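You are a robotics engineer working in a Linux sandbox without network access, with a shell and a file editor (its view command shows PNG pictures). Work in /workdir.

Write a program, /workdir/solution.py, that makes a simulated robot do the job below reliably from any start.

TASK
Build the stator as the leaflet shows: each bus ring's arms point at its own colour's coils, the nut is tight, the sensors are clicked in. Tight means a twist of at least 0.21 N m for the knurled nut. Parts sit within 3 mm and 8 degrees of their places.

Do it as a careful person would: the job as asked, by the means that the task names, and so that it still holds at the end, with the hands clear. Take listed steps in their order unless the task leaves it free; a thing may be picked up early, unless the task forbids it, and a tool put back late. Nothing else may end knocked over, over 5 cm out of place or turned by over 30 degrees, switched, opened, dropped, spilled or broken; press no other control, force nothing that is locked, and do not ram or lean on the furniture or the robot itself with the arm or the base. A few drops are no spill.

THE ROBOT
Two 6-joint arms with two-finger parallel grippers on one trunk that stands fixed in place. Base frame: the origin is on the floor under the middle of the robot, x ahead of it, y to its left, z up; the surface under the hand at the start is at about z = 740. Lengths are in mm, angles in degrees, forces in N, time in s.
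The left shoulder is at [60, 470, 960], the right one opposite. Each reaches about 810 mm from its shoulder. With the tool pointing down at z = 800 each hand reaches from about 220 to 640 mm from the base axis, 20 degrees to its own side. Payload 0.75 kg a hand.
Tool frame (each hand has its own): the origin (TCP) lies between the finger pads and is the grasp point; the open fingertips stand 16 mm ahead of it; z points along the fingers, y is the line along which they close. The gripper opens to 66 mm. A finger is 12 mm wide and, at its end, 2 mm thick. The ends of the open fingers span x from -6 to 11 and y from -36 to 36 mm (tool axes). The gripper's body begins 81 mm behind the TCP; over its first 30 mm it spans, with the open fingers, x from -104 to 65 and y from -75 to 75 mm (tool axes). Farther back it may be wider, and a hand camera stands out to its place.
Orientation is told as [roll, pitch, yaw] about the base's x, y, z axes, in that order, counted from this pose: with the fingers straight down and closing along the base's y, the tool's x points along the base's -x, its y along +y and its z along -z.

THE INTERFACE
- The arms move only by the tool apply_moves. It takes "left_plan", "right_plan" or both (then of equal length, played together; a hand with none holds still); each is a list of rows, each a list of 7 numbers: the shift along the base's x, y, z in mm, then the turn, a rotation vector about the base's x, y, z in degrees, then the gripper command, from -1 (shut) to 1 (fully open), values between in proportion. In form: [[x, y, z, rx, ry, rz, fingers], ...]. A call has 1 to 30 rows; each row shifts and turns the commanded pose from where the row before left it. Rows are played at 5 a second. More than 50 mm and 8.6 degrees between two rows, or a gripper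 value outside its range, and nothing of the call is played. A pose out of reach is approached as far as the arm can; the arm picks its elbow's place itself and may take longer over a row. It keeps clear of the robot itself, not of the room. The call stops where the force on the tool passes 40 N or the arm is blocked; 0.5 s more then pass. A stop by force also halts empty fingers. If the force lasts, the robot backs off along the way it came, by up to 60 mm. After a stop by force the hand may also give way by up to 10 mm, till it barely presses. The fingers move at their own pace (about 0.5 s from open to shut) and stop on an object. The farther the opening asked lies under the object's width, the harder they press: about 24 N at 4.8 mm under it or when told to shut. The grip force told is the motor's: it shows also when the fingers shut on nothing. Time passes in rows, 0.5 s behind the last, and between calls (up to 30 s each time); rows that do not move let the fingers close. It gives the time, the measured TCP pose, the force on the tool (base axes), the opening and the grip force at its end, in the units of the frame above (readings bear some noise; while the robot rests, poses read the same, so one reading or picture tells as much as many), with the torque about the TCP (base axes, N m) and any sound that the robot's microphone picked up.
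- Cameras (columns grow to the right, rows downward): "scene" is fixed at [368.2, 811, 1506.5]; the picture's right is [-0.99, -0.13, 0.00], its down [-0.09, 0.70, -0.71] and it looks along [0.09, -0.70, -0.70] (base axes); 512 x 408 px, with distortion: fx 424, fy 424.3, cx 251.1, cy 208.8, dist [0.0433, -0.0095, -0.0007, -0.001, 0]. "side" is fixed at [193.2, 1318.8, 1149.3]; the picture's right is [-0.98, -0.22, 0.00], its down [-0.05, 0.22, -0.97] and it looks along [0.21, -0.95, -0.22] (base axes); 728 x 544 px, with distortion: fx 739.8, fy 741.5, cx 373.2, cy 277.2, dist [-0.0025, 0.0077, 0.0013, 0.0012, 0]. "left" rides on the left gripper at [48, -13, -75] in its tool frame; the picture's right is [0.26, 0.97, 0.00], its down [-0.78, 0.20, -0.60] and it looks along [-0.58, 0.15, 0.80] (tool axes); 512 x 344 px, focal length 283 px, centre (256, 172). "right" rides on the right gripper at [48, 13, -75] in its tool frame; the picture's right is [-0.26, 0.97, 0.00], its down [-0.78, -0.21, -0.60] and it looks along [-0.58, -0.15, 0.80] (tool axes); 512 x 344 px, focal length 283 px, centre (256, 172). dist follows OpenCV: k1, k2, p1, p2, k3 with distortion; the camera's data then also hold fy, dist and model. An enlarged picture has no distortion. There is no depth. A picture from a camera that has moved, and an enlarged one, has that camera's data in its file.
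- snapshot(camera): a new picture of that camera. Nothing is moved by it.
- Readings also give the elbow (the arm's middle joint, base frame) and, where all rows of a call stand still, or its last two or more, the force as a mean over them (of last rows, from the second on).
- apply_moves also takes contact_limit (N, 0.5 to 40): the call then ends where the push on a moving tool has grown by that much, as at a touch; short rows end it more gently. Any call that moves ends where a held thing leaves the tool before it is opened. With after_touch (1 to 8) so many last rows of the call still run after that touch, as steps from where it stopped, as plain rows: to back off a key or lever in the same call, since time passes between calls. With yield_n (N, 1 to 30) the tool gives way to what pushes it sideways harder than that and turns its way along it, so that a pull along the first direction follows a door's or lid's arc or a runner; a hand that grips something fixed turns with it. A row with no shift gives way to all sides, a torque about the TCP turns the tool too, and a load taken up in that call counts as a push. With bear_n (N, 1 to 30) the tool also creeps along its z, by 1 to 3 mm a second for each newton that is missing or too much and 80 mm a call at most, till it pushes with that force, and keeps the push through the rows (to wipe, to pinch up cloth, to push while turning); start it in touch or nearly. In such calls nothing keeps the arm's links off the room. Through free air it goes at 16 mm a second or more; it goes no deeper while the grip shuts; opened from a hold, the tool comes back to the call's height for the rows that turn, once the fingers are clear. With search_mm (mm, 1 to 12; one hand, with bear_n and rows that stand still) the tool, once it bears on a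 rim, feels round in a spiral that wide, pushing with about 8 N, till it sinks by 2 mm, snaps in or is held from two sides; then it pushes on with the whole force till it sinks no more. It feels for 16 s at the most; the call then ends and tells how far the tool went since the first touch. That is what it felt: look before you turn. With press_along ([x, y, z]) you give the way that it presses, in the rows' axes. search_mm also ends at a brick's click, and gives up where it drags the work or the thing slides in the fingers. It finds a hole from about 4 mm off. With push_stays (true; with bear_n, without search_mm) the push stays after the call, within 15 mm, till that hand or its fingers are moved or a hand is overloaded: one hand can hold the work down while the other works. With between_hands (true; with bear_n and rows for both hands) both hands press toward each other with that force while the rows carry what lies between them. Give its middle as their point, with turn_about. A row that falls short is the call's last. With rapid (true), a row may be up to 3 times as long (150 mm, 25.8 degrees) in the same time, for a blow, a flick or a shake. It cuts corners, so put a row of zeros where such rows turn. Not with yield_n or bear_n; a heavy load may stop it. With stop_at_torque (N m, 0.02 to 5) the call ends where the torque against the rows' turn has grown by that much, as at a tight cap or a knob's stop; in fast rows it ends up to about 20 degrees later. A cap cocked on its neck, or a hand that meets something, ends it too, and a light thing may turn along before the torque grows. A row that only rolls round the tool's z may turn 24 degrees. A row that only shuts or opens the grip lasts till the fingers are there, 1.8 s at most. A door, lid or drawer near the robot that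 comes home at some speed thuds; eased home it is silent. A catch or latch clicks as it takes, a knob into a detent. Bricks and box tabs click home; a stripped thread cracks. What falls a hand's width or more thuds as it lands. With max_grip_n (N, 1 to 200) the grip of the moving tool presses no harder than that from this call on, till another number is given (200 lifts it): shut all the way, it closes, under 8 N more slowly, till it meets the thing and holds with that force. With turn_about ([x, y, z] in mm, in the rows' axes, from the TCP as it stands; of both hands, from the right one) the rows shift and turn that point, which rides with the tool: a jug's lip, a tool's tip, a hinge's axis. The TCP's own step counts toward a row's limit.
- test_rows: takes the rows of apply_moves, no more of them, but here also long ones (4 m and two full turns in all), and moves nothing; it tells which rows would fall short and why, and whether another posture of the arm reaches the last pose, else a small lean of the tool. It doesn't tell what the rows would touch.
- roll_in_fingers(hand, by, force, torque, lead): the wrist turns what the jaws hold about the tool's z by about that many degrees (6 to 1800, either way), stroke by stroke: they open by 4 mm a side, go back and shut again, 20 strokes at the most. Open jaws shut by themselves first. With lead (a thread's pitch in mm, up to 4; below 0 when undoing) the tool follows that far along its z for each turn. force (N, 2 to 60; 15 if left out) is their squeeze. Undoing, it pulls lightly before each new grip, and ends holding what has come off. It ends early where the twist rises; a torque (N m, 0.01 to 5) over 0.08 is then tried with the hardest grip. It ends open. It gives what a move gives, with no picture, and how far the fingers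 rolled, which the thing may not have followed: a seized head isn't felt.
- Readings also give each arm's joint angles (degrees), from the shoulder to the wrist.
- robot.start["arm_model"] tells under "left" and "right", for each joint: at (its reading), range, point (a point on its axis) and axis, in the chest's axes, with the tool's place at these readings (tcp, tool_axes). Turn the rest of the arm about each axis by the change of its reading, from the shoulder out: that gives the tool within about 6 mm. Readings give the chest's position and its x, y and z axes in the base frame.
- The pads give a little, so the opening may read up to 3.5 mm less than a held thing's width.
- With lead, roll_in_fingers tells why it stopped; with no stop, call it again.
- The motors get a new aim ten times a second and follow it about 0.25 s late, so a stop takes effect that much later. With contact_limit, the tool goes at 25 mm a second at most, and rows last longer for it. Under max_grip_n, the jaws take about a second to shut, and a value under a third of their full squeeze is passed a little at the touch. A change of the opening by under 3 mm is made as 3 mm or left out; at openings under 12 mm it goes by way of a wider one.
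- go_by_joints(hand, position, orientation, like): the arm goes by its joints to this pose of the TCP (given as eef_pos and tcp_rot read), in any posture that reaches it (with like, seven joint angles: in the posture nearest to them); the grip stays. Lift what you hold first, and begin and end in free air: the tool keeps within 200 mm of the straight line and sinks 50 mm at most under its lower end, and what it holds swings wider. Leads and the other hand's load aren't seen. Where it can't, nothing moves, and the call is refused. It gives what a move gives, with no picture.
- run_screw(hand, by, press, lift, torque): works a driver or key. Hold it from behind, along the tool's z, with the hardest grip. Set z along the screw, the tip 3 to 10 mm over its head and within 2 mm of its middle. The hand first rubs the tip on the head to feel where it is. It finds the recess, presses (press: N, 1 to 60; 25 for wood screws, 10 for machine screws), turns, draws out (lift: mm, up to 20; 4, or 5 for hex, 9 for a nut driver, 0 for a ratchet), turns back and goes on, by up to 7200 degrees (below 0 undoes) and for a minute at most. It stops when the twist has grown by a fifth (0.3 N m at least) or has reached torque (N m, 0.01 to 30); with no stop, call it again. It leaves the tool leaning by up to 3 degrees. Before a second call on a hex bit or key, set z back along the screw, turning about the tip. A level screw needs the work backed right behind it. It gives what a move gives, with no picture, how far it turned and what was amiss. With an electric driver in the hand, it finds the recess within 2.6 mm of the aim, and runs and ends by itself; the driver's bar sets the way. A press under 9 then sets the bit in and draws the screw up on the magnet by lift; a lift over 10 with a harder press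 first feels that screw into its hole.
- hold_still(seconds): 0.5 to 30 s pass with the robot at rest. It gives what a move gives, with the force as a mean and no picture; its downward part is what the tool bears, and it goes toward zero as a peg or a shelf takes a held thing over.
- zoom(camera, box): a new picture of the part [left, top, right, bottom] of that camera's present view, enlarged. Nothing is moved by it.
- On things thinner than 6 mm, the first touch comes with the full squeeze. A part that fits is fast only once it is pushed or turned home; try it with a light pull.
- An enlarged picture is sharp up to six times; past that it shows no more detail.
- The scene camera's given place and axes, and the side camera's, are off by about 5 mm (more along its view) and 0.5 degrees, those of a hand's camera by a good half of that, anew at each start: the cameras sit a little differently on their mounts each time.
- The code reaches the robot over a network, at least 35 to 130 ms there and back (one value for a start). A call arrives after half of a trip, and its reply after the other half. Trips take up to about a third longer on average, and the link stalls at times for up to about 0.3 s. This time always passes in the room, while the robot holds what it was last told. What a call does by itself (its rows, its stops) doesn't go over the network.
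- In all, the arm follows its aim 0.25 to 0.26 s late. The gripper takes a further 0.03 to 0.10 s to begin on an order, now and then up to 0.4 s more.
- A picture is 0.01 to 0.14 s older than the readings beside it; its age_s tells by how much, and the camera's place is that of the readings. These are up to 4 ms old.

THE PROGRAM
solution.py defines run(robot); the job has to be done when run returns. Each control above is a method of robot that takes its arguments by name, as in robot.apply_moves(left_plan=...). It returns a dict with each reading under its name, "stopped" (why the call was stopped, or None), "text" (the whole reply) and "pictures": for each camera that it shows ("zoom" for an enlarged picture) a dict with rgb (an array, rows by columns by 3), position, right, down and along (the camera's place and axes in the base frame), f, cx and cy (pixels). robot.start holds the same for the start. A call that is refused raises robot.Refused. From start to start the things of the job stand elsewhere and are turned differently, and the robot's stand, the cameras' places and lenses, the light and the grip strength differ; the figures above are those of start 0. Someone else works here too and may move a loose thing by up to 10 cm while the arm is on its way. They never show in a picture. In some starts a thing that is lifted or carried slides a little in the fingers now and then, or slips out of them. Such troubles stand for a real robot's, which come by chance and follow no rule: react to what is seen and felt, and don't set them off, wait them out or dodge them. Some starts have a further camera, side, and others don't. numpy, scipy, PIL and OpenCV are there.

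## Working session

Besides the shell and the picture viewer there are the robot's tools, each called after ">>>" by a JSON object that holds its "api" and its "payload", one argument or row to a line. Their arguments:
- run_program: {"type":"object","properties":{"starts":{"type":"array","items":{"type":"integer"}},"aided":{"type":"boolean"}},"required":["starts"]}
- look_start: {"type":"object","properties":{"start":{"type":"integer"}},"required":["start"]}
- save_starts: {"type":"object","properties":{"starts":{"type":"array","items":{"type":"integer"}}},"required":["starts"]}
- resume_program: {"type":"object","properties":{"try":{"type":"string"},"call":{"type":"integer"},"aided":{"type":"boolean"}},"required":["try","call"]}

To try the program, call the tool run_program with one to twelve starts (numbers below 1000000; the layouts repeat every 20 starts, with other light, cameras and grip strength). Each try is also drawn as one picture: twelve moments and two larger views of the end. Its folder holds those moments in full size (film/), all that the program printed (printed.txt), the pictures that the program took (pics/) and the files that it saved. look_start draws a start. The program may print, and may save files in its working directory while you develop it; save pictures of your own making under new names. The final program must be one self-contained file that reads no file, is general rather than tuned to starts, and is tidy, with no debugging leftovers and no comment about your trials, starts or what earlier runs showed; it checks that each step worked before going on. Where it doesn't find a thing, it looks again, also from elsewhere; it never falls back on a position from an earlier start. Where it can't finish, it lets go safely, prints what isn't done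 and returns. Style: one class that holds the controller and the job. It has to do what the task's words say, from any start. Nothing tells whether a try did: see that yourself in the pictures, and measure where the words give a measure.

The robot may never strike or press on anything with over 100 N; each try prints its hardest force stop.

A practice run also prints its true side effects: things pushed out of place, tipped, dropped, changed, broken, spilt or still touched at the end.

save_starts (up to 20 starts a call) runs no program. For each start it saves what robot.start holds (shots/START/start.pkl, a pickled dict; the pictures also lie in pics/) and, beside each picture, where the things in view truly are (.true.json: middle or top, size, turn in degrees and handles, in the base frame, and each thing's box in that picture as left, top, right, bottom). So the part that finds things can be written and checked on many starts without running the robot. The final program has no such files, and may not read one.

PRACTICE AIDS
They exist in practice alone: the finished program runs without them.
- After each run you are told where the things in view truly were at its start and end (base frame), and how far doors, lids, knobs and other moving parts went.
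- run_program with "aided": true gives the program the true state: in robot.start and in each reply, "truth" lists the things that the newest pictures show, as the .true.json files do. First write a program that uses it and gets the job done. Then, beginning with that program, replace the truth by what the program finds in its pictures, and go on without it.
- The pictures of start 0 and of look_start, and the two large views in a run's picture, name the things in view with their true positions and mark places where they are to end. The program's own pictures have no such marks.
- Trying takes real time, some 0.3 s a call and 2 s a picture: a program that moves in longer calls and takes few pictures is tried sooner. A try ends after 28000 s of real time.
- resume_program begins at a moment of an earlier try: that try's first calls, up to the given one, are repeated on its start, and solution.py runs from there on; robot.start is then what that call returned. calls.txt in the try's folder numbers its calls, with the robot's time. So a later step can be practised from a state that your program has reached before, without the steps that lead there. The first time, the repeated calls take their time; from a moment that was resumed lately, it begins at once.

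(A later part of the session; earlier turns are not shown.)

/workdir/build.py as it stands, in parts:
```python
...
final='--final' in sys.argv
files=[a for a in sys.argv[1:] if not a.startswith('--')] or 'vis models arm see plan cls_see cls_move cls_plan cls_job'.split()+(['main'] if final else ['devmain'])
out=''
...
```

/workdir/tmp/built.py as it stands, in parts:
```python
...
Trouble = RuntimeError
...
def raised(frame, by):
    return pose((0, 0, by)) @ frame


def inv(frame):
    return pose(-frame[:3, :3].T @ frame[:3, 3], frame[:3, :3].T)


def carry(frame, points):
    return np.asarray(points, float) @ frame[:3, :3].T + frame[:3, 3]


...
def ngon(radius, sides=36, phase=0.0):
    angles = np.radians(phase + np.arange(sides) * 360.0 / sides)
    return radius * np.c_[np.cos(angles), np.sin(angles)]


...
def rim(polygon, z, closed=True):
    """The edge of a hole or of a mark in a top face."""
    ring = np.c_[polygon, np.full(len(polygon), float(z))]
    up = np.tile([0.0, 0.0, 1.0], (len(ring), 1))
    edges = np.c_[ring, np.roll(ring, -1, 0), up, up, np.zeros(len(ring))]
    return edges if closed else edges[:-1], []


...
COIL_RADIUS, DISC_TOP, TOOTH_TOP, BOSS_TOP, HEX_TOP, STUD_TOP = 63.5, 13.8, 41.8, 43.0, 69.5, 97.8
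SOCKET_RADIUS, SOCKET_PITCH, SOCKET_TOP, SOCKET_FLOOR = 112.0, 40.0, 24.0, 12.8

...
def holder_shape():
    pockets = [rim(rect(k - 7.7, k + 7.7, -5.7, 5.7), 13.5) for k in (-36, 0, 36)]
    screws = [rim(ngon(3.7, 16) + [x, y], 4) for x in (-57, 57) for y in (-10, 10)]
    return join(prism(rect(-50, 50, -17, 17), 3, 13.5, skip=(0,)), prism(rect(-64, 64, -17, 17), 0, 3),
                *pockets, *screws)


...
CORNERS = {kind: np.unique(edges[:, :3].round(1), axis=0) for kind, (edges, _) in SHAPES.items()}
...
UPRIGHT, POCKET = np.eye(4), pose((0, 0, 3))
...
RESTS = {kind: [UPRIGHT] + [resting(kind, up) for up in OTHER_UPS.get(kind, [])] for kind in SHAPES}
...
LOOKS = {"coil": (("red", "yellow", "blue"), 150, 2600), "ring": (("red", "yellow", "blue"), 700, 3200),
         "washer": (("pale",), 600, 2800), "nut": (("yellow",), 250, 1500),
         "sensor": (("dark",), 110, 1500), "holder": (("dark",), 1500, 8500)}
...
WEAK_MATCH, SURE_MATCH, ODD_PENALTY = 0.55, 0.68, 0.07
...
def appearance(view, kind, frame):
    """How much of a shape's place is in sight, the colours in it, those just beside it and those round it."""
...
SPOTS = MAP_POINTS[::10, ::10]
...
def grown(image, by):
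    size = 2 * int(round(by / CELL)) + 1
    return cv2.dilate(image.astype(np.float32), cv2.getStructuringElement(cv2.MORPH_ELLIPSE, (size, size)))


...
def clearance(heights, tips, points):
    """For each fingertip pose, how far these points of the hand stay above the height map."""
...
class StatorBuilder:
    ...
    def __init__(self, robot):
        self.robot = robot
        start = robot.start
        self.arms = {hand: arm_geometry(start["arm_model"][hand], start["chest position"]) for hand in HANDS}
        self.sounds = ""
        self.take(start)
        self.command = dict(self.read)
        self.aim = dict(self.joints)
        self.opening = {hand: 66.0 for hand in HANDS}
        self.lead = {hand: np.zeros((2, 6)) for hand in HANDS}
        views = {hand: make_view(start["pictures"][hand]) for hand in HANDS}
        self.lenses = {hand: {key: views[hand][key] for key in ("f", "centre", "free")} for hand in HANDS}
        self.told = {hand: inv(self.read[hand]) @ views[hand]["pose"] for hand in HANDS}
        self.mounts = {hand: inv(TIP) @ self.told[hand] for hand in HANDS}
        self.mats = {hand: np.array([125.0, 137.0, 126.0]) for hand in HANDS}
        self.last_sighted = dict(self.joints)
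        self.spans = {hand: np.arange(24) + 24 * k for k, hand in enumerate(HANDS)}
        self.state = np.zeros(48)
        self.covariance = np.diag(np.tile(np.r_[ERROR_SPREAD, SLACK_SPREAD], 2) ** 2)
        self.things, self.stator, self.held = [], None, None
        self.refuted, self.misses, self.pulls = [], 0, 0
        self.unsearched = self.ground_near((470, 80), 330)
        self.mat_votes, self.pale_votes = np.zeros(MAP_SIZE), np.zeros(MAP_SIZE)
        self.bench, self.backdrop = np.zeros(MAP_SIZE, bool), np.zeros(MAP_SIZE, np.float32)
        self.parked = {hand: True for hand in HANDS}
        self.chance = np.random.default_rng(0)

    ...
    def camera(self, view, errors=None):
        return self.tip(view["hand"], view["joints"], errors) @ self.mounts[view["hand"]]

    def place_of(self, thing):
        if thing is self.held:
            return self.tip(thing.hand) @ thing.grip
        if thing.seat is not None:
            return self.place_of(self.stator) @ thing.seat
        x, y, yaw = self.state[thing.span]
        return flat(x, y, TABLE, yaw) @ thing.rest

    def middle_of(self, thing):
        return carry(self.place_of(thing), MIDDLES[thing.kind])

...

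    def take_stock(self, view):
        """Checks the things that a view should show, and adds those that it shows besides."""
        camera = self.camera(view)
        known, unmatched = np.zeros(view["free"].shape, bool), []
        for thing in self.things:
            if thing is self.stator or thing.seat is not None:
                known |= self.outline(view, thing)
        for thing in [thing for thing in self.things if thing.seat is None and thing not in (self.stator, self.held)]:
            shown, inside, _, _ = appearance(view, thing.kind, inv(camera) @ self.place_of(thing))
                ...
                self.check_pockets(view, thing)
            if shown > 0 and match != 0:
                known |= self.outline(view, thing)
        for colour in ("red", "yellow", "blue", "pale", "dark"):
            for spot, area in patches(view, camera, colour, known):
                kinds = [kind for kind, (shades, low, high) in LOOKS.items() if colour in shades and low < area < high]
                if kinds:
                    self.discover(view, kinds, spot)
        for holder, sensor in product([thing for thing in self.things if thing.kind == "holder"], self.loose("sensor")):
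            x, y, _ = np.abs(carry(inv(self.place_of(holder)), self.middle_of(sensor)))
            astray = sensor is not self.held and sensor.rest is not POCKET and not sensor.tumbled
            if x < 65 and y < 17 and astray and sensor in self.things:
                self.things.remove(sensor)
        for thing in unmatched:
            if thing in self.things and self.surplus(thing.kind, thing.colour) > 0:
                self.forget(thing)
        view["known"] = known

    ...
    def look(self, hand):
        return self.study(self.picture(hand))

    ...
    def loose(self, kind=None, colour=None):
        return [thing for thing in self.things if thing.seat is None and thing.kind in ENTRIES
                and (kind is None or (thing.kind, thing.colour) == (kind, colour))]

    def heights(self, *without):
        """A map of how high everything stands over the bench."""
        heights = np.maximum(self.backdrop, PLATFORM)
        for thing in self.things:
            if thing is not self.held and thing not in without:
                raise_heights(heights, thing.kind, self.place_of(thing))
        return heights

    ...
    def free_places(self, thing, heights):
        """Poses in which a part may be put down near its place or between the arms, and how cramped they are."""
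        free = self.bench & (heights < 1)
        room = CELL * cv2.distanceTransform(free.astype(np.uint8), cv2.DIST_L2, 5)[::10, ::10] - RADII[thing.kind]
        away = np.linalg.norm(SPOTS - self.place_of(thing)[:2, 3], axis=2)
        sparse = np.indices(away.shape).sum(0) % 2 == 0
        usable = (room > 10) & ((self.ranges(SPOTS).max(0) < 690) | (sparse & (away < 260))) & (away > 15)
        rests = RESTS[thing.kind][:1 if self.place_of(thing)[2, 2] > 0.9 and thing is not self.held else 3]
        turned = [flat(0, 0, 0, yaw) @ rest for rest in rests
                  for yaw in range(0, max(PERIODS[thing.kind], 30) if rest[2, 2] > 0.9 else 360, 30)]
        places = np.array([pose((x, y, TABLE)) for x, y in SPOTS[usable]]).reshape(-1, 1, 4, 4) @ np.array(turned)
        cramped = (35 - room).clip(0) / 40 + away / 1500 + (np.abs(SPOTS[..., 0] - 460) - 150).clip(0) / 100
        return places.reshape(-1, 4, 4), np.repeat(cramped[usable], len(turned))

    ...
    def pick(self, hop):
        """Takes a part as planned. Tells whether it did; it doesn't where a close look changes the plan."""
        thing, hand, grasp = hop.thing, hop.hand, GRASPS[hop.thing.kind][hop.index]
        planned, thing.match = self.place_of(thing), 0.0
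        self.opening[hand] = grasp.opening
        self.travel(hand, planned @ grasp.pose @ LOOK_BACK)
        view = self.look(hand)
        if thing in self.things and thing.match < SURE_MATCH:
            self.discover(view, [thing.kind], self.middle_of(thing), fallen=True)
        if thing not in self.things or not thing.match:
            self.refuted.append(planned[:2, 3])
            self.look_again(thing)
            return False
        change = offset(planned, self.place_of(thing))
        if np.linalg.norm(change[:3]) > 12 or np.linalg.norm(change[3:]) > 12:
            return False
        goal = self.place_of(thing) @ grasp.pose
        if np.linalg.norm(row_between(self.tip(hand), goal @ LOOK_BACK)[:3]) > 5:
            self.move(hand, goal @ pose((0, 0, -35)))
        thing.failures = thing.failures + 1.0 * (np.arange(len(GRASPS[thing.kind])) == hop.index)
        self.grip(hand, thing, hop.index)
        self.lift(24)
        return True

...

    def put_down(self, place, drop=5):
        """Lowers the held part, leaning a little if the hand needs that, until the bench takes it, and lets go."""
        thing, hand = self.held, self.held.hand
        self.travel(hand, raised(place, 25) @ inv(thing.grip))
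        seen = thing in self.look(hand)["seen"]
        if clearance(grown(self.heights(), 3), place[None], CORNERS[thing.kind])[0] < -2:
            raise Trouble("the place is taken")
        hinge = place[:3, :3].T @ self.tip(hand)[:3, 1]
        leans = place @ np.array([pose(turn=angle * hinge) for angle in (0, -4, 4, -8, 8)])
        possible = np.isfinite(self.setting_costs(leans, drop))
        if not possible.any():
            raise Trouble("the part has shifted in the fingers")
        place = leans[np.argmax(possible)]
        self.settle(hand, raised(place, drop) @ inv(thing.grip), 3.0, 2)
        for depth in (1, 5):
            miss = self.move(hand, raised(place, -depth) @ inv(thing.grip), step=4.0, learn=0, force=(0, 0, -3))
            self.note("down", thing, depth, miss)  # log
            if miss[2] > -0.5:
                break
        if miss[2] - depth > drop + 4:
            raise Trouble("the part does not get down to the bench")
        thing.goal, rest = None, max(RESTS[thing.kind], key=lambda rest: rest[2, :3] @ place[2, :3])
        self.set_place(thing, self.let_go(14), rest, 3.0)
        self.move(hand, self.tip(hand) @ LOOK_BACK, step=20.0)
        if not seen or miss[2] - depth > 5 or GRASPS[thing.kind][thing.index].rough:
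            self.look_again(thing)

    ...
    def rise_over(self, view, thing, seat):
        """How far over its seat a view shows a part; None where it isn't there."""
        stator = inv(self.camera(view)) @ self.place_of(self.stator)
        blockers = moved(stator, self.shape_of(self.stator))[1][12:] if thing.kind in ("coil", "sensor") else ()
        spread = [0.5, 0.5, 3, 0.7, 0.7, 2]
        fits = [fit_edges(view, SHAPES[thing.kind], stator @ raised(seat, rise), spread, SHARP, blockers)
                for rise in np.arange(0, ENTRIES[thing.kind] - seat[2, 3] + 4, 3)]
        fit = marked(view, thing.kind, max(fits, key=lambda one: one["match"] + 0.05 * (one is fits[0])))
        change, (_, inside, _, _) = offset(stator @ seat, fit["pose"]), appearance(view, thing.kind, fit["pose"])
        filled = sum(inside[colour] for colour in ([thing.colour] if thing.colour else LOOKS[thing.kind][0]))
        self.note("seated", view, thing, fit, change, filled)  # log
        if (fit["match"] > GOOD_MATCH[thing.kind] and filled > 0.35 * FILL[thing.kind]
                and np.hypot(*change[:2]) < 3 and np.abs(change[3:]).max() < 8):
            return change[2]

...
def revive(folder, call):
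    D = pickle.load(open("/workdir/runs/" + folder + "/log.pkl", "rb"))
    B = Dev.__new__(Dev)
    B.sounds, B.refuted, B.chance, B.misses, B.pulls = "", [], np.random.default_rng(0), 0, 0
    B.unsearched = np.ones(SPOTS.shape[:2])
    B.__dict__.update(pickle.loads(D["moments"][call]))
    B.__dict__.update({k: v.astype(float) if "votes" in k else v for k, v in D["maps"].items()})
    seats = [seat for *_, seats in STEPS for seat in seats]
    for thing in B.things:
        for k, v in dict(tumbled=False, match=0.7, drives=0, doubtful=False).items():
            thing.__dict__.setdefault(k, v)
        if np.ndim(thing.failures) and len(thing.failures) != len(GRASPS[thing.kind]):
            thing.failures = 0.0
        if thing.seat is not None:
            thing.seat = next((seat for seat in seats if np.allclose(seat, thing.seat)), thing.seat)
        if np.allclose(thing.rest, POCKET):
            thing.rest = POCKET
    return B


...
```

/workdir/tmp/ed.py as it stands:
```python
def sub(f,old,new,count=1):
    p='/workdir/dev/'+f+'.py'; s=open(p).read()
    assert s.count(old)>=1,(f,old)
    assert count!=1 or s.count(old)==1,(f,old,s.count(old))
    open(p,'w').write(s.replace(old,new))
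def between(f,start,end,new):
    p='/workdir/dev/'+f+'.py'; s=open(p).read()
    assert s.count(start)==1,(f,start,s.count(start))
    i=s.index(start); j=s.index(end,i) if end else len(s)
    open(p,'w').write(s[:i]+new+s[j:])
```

```bash
cd /workdir/tmp; cat > e51.py <<'E'
from ed import *
between('cls_see','''        for holder, sensor in product([thing for thing in self.things if thing.kind == "holder"]''','        for thing in unmatched:','''        for holder in [thing for thing in self.things if thing.kind == "holder"]:
            self.check_foot(holder)
''')
sub('cls_see','''    def take_stock(self, view):''','''    def check_foot(self, holder):
        """A sensor that lies over the holder's foot rests on its screws; a poor likeness there is the holder itself."""
        for sensor in self.loose("sensor"):
            x, y, z = np.abs(carry(inv(self.place_of(holder)), self.middle_of(sensor)))
            if x < 68 and y < 17 and sensor is not self.held and sensor.rest is not POCKET and not sensor.tumbled:
                if x < 50 or 0 < sensor.match < WEAK_MATCH:
                    self.things.remove(sensor)
                elif z < 8:
                    sensor.rest = raised(sensor.rest, SCREW_TOP)

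    def take_stock(self, view):''')
sub('models','SOCKET_RADIUS, SOCKET_PITCH, SOCKET_TOP, SOCKET_FLOOR = 112.0, 40.0, 24.0, 12.8','SOCKET_RADIUS, SOCKET_PITCH, SOCKET_TOP, SOCKET_FLOOR, SCREW_TOP = 112.0, 40.0, 24.0, 12.8, 4.0')
sub('models','rim(ngon(3.7, 16) + [x, y], 4)','rim(ngon(3.7, 16) + [x, y], SCREW_TOP)')
sub('cls_see','self.refuted, self.misses, self.pulls = [], 0, 0','self.refuted, self.shunned, self.misses, self.pulls = [], [], 0, 0')
sub('devmain','B.unsearched = np.ones','B.shunned = []\n    B.unsearched = np.ones')
sub('cls_plan','''        return places.reshape(-1, 4, 4), np.repeat''','''        cramped += sum(3.0 * (np.linalg.norm(SPOTS - spot, axis=2) < 45) for spot in self.shunned)
        return places.reshape(-1, 4, 4), np.repeat''')
sub('cls_job','''    def put_down(self, place, drop=5):''','''    def is_taken(self, view, place):
        """Whether something is known to lie where the held part is to go, or shows there by its colours."""
        shown, inside, _, _ = appearance(view, self.held.kind, inv(self.camera(view)) @ place)
        if shown > 0.15 and sum(inside[colour] for colour in ("red", "yellow", "blue", "copper")) > 0.5:
            return True
        return clearance(grown(self.heights(), 3), place[None], CORNERS[self.held.kind])[0] < -2

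    def put_down(self, place, drop=5):''')
sub('cls_job','''        seen = thing in self.look(hand)["seen"]
        if clearance(grown(self.heights(), 3), place[None], CORNERS[thing.kind])[0] < -2:
            raise Trouble("the place is taken")
''','''        view = self.look(hand)
        self.shunned.append(place[:2, 3])
        if self.is_taken(view, place):
            raise Trouble("the place is taken")
''')
sub('cls_job','''        thing.goal, rest = None, max(RESTS''','''        self.shunned.pop()
        thing.goal, rest = None, max(RESTS''')
sub('cls_job','if not seen or miss[2] - depth > 5','if thing not in view["seen"] or miss[2] - depth > 5')
sub('cls_job','''        filled = sum(inside[colour] for colour in ([thing.colour] if thing.colour else LOOKS[thing.kind][0]))
''','''        shades = [thing.colour] if thing.colour else LOOKS[thing.kind][0] + ("other",) * (thing.kind == "washer")
        filled = sum(inside[shade] for shade in shades)
''')
E
python3 e51.py; cd ..; grep -n "def raised" -A4 dev/vis.py; python3 build.py --final --tmp && awk 'length>120' tmp/built.py; python3 tmp/lint.py; python3 build.py --tmp; python3 build.py; cat dev/cls_move.py
```

```text
40:def raised(frame, by):
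41-    return pose((0, 0, by)) @ frame
42-
43-
44-def inv(frame):
unused top ['run']
unused methods ['__init__']
attrs never read set()
unused local chart {'votes'}
no docstring ['__init__', 'place_of', 'add_thing', 'check_stator']
    # ---- Moving

    def leads(self, hand, joints):
        return trailing(self.arms[hand], joints) + self.lead[hand]

    def holding_aim(self, hand):
        """The aims that keep the joints where they are."""
        return self.joints[hand] + self.leads(hand, self.joints[hand]).mean(0)

    def go_to(self, hand, aim):
        """Sets the joints' aims outright, so that the commanded pose is known exactly."""
        target = forward(self.arms[hand], aim)
        turn = Rotation.from_matrix(target[:3, :3] @ DOWN).as_euler("xyz", degrees=True)
        try:
            self.take(self.robot.go_by_joints(hand=hand, position=target[:3, 3].tolist(), orientation=turn.tolist(),
                                              like=self.reply[hand + "_joint angles"]))
        except self.robot.Refused:
            self.note("refused", sys.exc_info()[1])  # log
            self.command[hand], self.aim[hand] = self.read[hand], self.joints[hand]
        else:
            self.command[hand], self.aim[hand] = target, aim

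    def play(self, hand, rows, **options):
        """Plays rows. A stop resets both hands' commanded poses, so they are set anew before Trouble is raised."""
        for k in range(0, len(rows), 30):
            try:
                self.take(self.robot.apply_moves(**{hand + "_plan": rows[k:k + 30]}, **options))
                stop = self.reply["stopped"] or (self.lost_hold() and "the part has left the fingers")
            except self.robot.Refused as refusal:
                stop = str(refusal)
            if stop:
                for each in (hand, HANDS[hand == "left"]):
                    self.go_to(each, self.holding_aim(each))
                raise Trouble(stop)

    def lost_hold(self):
        return self.held is not None and self.reply[self.held.hand + "_opening"] < 0.8 * NARROWEST[self.held.kind]

    def line(self, hand, start, end, step):
        """Joint angles that take the fingertips straight from one posture to another, easing out."""
        shares = np.linspace(0, 1, 9)
        tips = [self.tip(hand, start + share * (end - start)) for share in shares]
        turn = 8 * max(np.linalg.norm(row_between(a, b)[3:]) for a, b in zip(tips, tips[1:]))
        first, shift = tips[0][:3, 3], tips[-1][:3, 3] - tips[0][:3, 3]
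        steps = np.ones(int(np.ceil(max(np.linalg.norm(shift) / step, turn / 7.5) + 0.6)))
        steps[-1] = 0.35
        path = []
        for share in np.cumsum(steps) / steps.sum():
            blend = start + share * (end - start)
            joints = self.joints_for(hand, pose(first + share * shift, self.tip(hand, blend)[:3, :3]))
            path.append(joints if limit_margins(joints).min() > 0 and np.abs(joints - blend).max() < 60 else blend)
        return path

    def rows_to(self, hand, aim, force=(0, 0, 0)):
        """The rows that take the commanded pose on to these aims of the joints."""
        self.aim[hand] = aim
        aim = aim + bending(self.arms[hand], aim, force)
        target = forward(self.arms[hand], aim.clip(JOINT_LOW - 4, JOINT_HIGH + 1))
        row, self.command[hand] = row_between(self.command[hand], target), target
        parts = int(np.ceil(max(np.linalg.norm(row[:3]) / 49.5, np.linalg.norm(row[3:]) / 8.5, 0.5)))
        return [[*map(float, row / parts), self.opening[hand] / 33 - 1]] * parts

    def follow(self, hand, path, force=(0, 0, 0)):
        """Plays a path of joint angles, leading each joint against sag and friction. Gives each joint's last step."""
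        reached, last, rows = self.joints[hand], np.zeros(6), []
        for joints in path:
            change, (back, on) = joints - reached, self.leads(hand, joints)
            moving = np.abs(change) > 0.03
            last, reached = np.where(moving, change, last), np.where(moving, joints, reached)
            rows += self.rows_to(hand, np.where(moving, joints + np.where(change > 0, on, back), self.aim[hand]), force)
        self.play(hand, rows)
        return last

    def move(self, hand, *goals, via=(), step=44.0, learn=np.inf, force=(0, 0, 0)):
        """Takes the fingertips through these poses, pushing with a force, and gives the miss as a shift and a turn.

        The joints' leads learn from the miss; one over learn counts as a touch instead."""
        path = [self.joints[hand], *via]
        for goal in goals:
            path += self.line(hand, path[-1], self.joints_for(hand, goal).clip(JOINT_LOW, JOINT_HIGH), step)
        last = self.follow(hand, path[1:], force)
        miss = row_between(goals[-1], self.tip(hand))
        self.note("move", hand, miss, self.aim[hand] - self.joints[hand], last, self.leads(hand, path[-1]), learn, len(path) - 1)  # log
        if np.linalg.norm(miss[:3]) < learn:
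            lag = (path[-1] - self.joints[hand]).clip(-1, 1) * (last != 0) * (np.abs(last) < 2.5)
            lag[1:3] *= 1.0 if path[-1][2] > STRETCHED else 0.3
            gains = np.where([last < 0, last > 0], 0.45, 0.2)
            self.lead[hand] = (self.lead[hand] + gains * lag).clip(-LEAD_LIMIT, LEAD_LIMIT)
        return miss

    def settle(self, hand, goal, within, tries):
        """Moves to a pose and corrects until the readings agree with it, asking less with each try."""
        for bound in within * (1 + 0.3 * np.arange(tries)):
            miss = self.move(hand, goal, step=15.0, learn=9.0)
            if max(np.linalg.norm(miss[:2]), np.abs(miss[3:]).max() / 1.2) < bound and abs(miss[2]) < max(bound, 1.5):
                break
        return miss

    def relax(self, hand):
        """Stops pushing, where the hand is."""
        self.play(hand, self.rows_to(hand, self.holding_aim(hand)))

    def roll(self, hand, angle, step, **options):
        """Turns the last joint alone to an angle."""
        by = angle - self.aim[hand][5]
        count = int(np.ceil(abs(by) / step + 1e-6))
        row = [0.0, 0.0, 0.0, *map(float, self.command[hand][:3, 2] * by / count), self.opening[hand] / 33 - 1]
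        self.command[hand], self.aim[hand] = self.command[hand] @ flat(0, 0, 0, by), np.r_[self.aim[hand][:5], angle]
        self.play(hand, [row] * count, **options)

    def fingers(self, hand, opening):
        """Opens or shuts the fingers. A brief touch on the way, which reads as a lost hold, doesn't stop them."""
        self.opening[hand] = float(np.clip(opening, 0, 66))
        rows = [[0.0] * 6 + [self.opening[hand] / 33 - 1]]
        try:
            self.play(hand, rows)
        except Trouble:
            self.play(hand, rows)
        return self.reply[hand + "_opening"]

    def travel(self, hand, goal, margin=12.0):
        """Goes to a pose, no higher over the things between than it has to. The other arm makes room first."""
        other = HANDS[hand == "left"]
        if not self.parked[other]:
            self.park(other)
        self.parked[hand] = False
        self.cross(hand, goal, margin)

    def cross(self, hand, goal, margin):
        """Goes to a pose over the things between; a held part takes the way on which a fall would do least harm."""
        start, heights = self.tip(hand), grown(self.heights(), 14)
        path = [self.joints[hand]] + self.line(hand, self.joints[hand], self.joints_for(hand, goal), 8.0)
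        tips = np.array([self.tip(hand, joints) for joints in path])
        points = np.vstack([BODY, finger_points(self.opening[hand])])
        if self.held:
            points = np.vstack([points, carry(self.held.grip, CORNERS[self.held.kind])])
            open_mat = (grown(~self.bench, 40) == 0) & (heights < 27)
            ways = [low_way(tips, bow, heights, open_mat, points, margin) for bow in BOWS]
            for _, way in sorted(ways, key=lambda one: one[0]):
                joints = self.joints_for(hand, way)
                if limit_margins(joints).min() > 0.5 and np.abs(joints - path).max() < 60:
                    rise = self.line(hand, path[0], joints[0], CARRY_STEP) if way[0, 2, 3] > start[2, 3] + 1 else []
                    return self.move(hand, goal, via=rise + evenly(way, joints), step=CARRY_STEP)
        lacking = margin - clearance(heights, tips[1:], points)
        height = (tips[1:, 2, 3] + lacking)[lacking > 0].max(initial=0)
        over = [raised(end, height - end[2, 3]) for end in (start, goal) if height > end[2, 3]]
        self.move(hand, *over, goal, step=CARRY_STEP if self.held else 44.0)

    def park(self, hand):
        """Takes a hand out of the way, and rids its commanded pose of the drift that many rows add up to."""
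        self.parked[hand] = True
        self.cross(hand, tool_pose(PARK[hand], 0), 25.0)
        self.go_to(hand, self.aim[hand])
```

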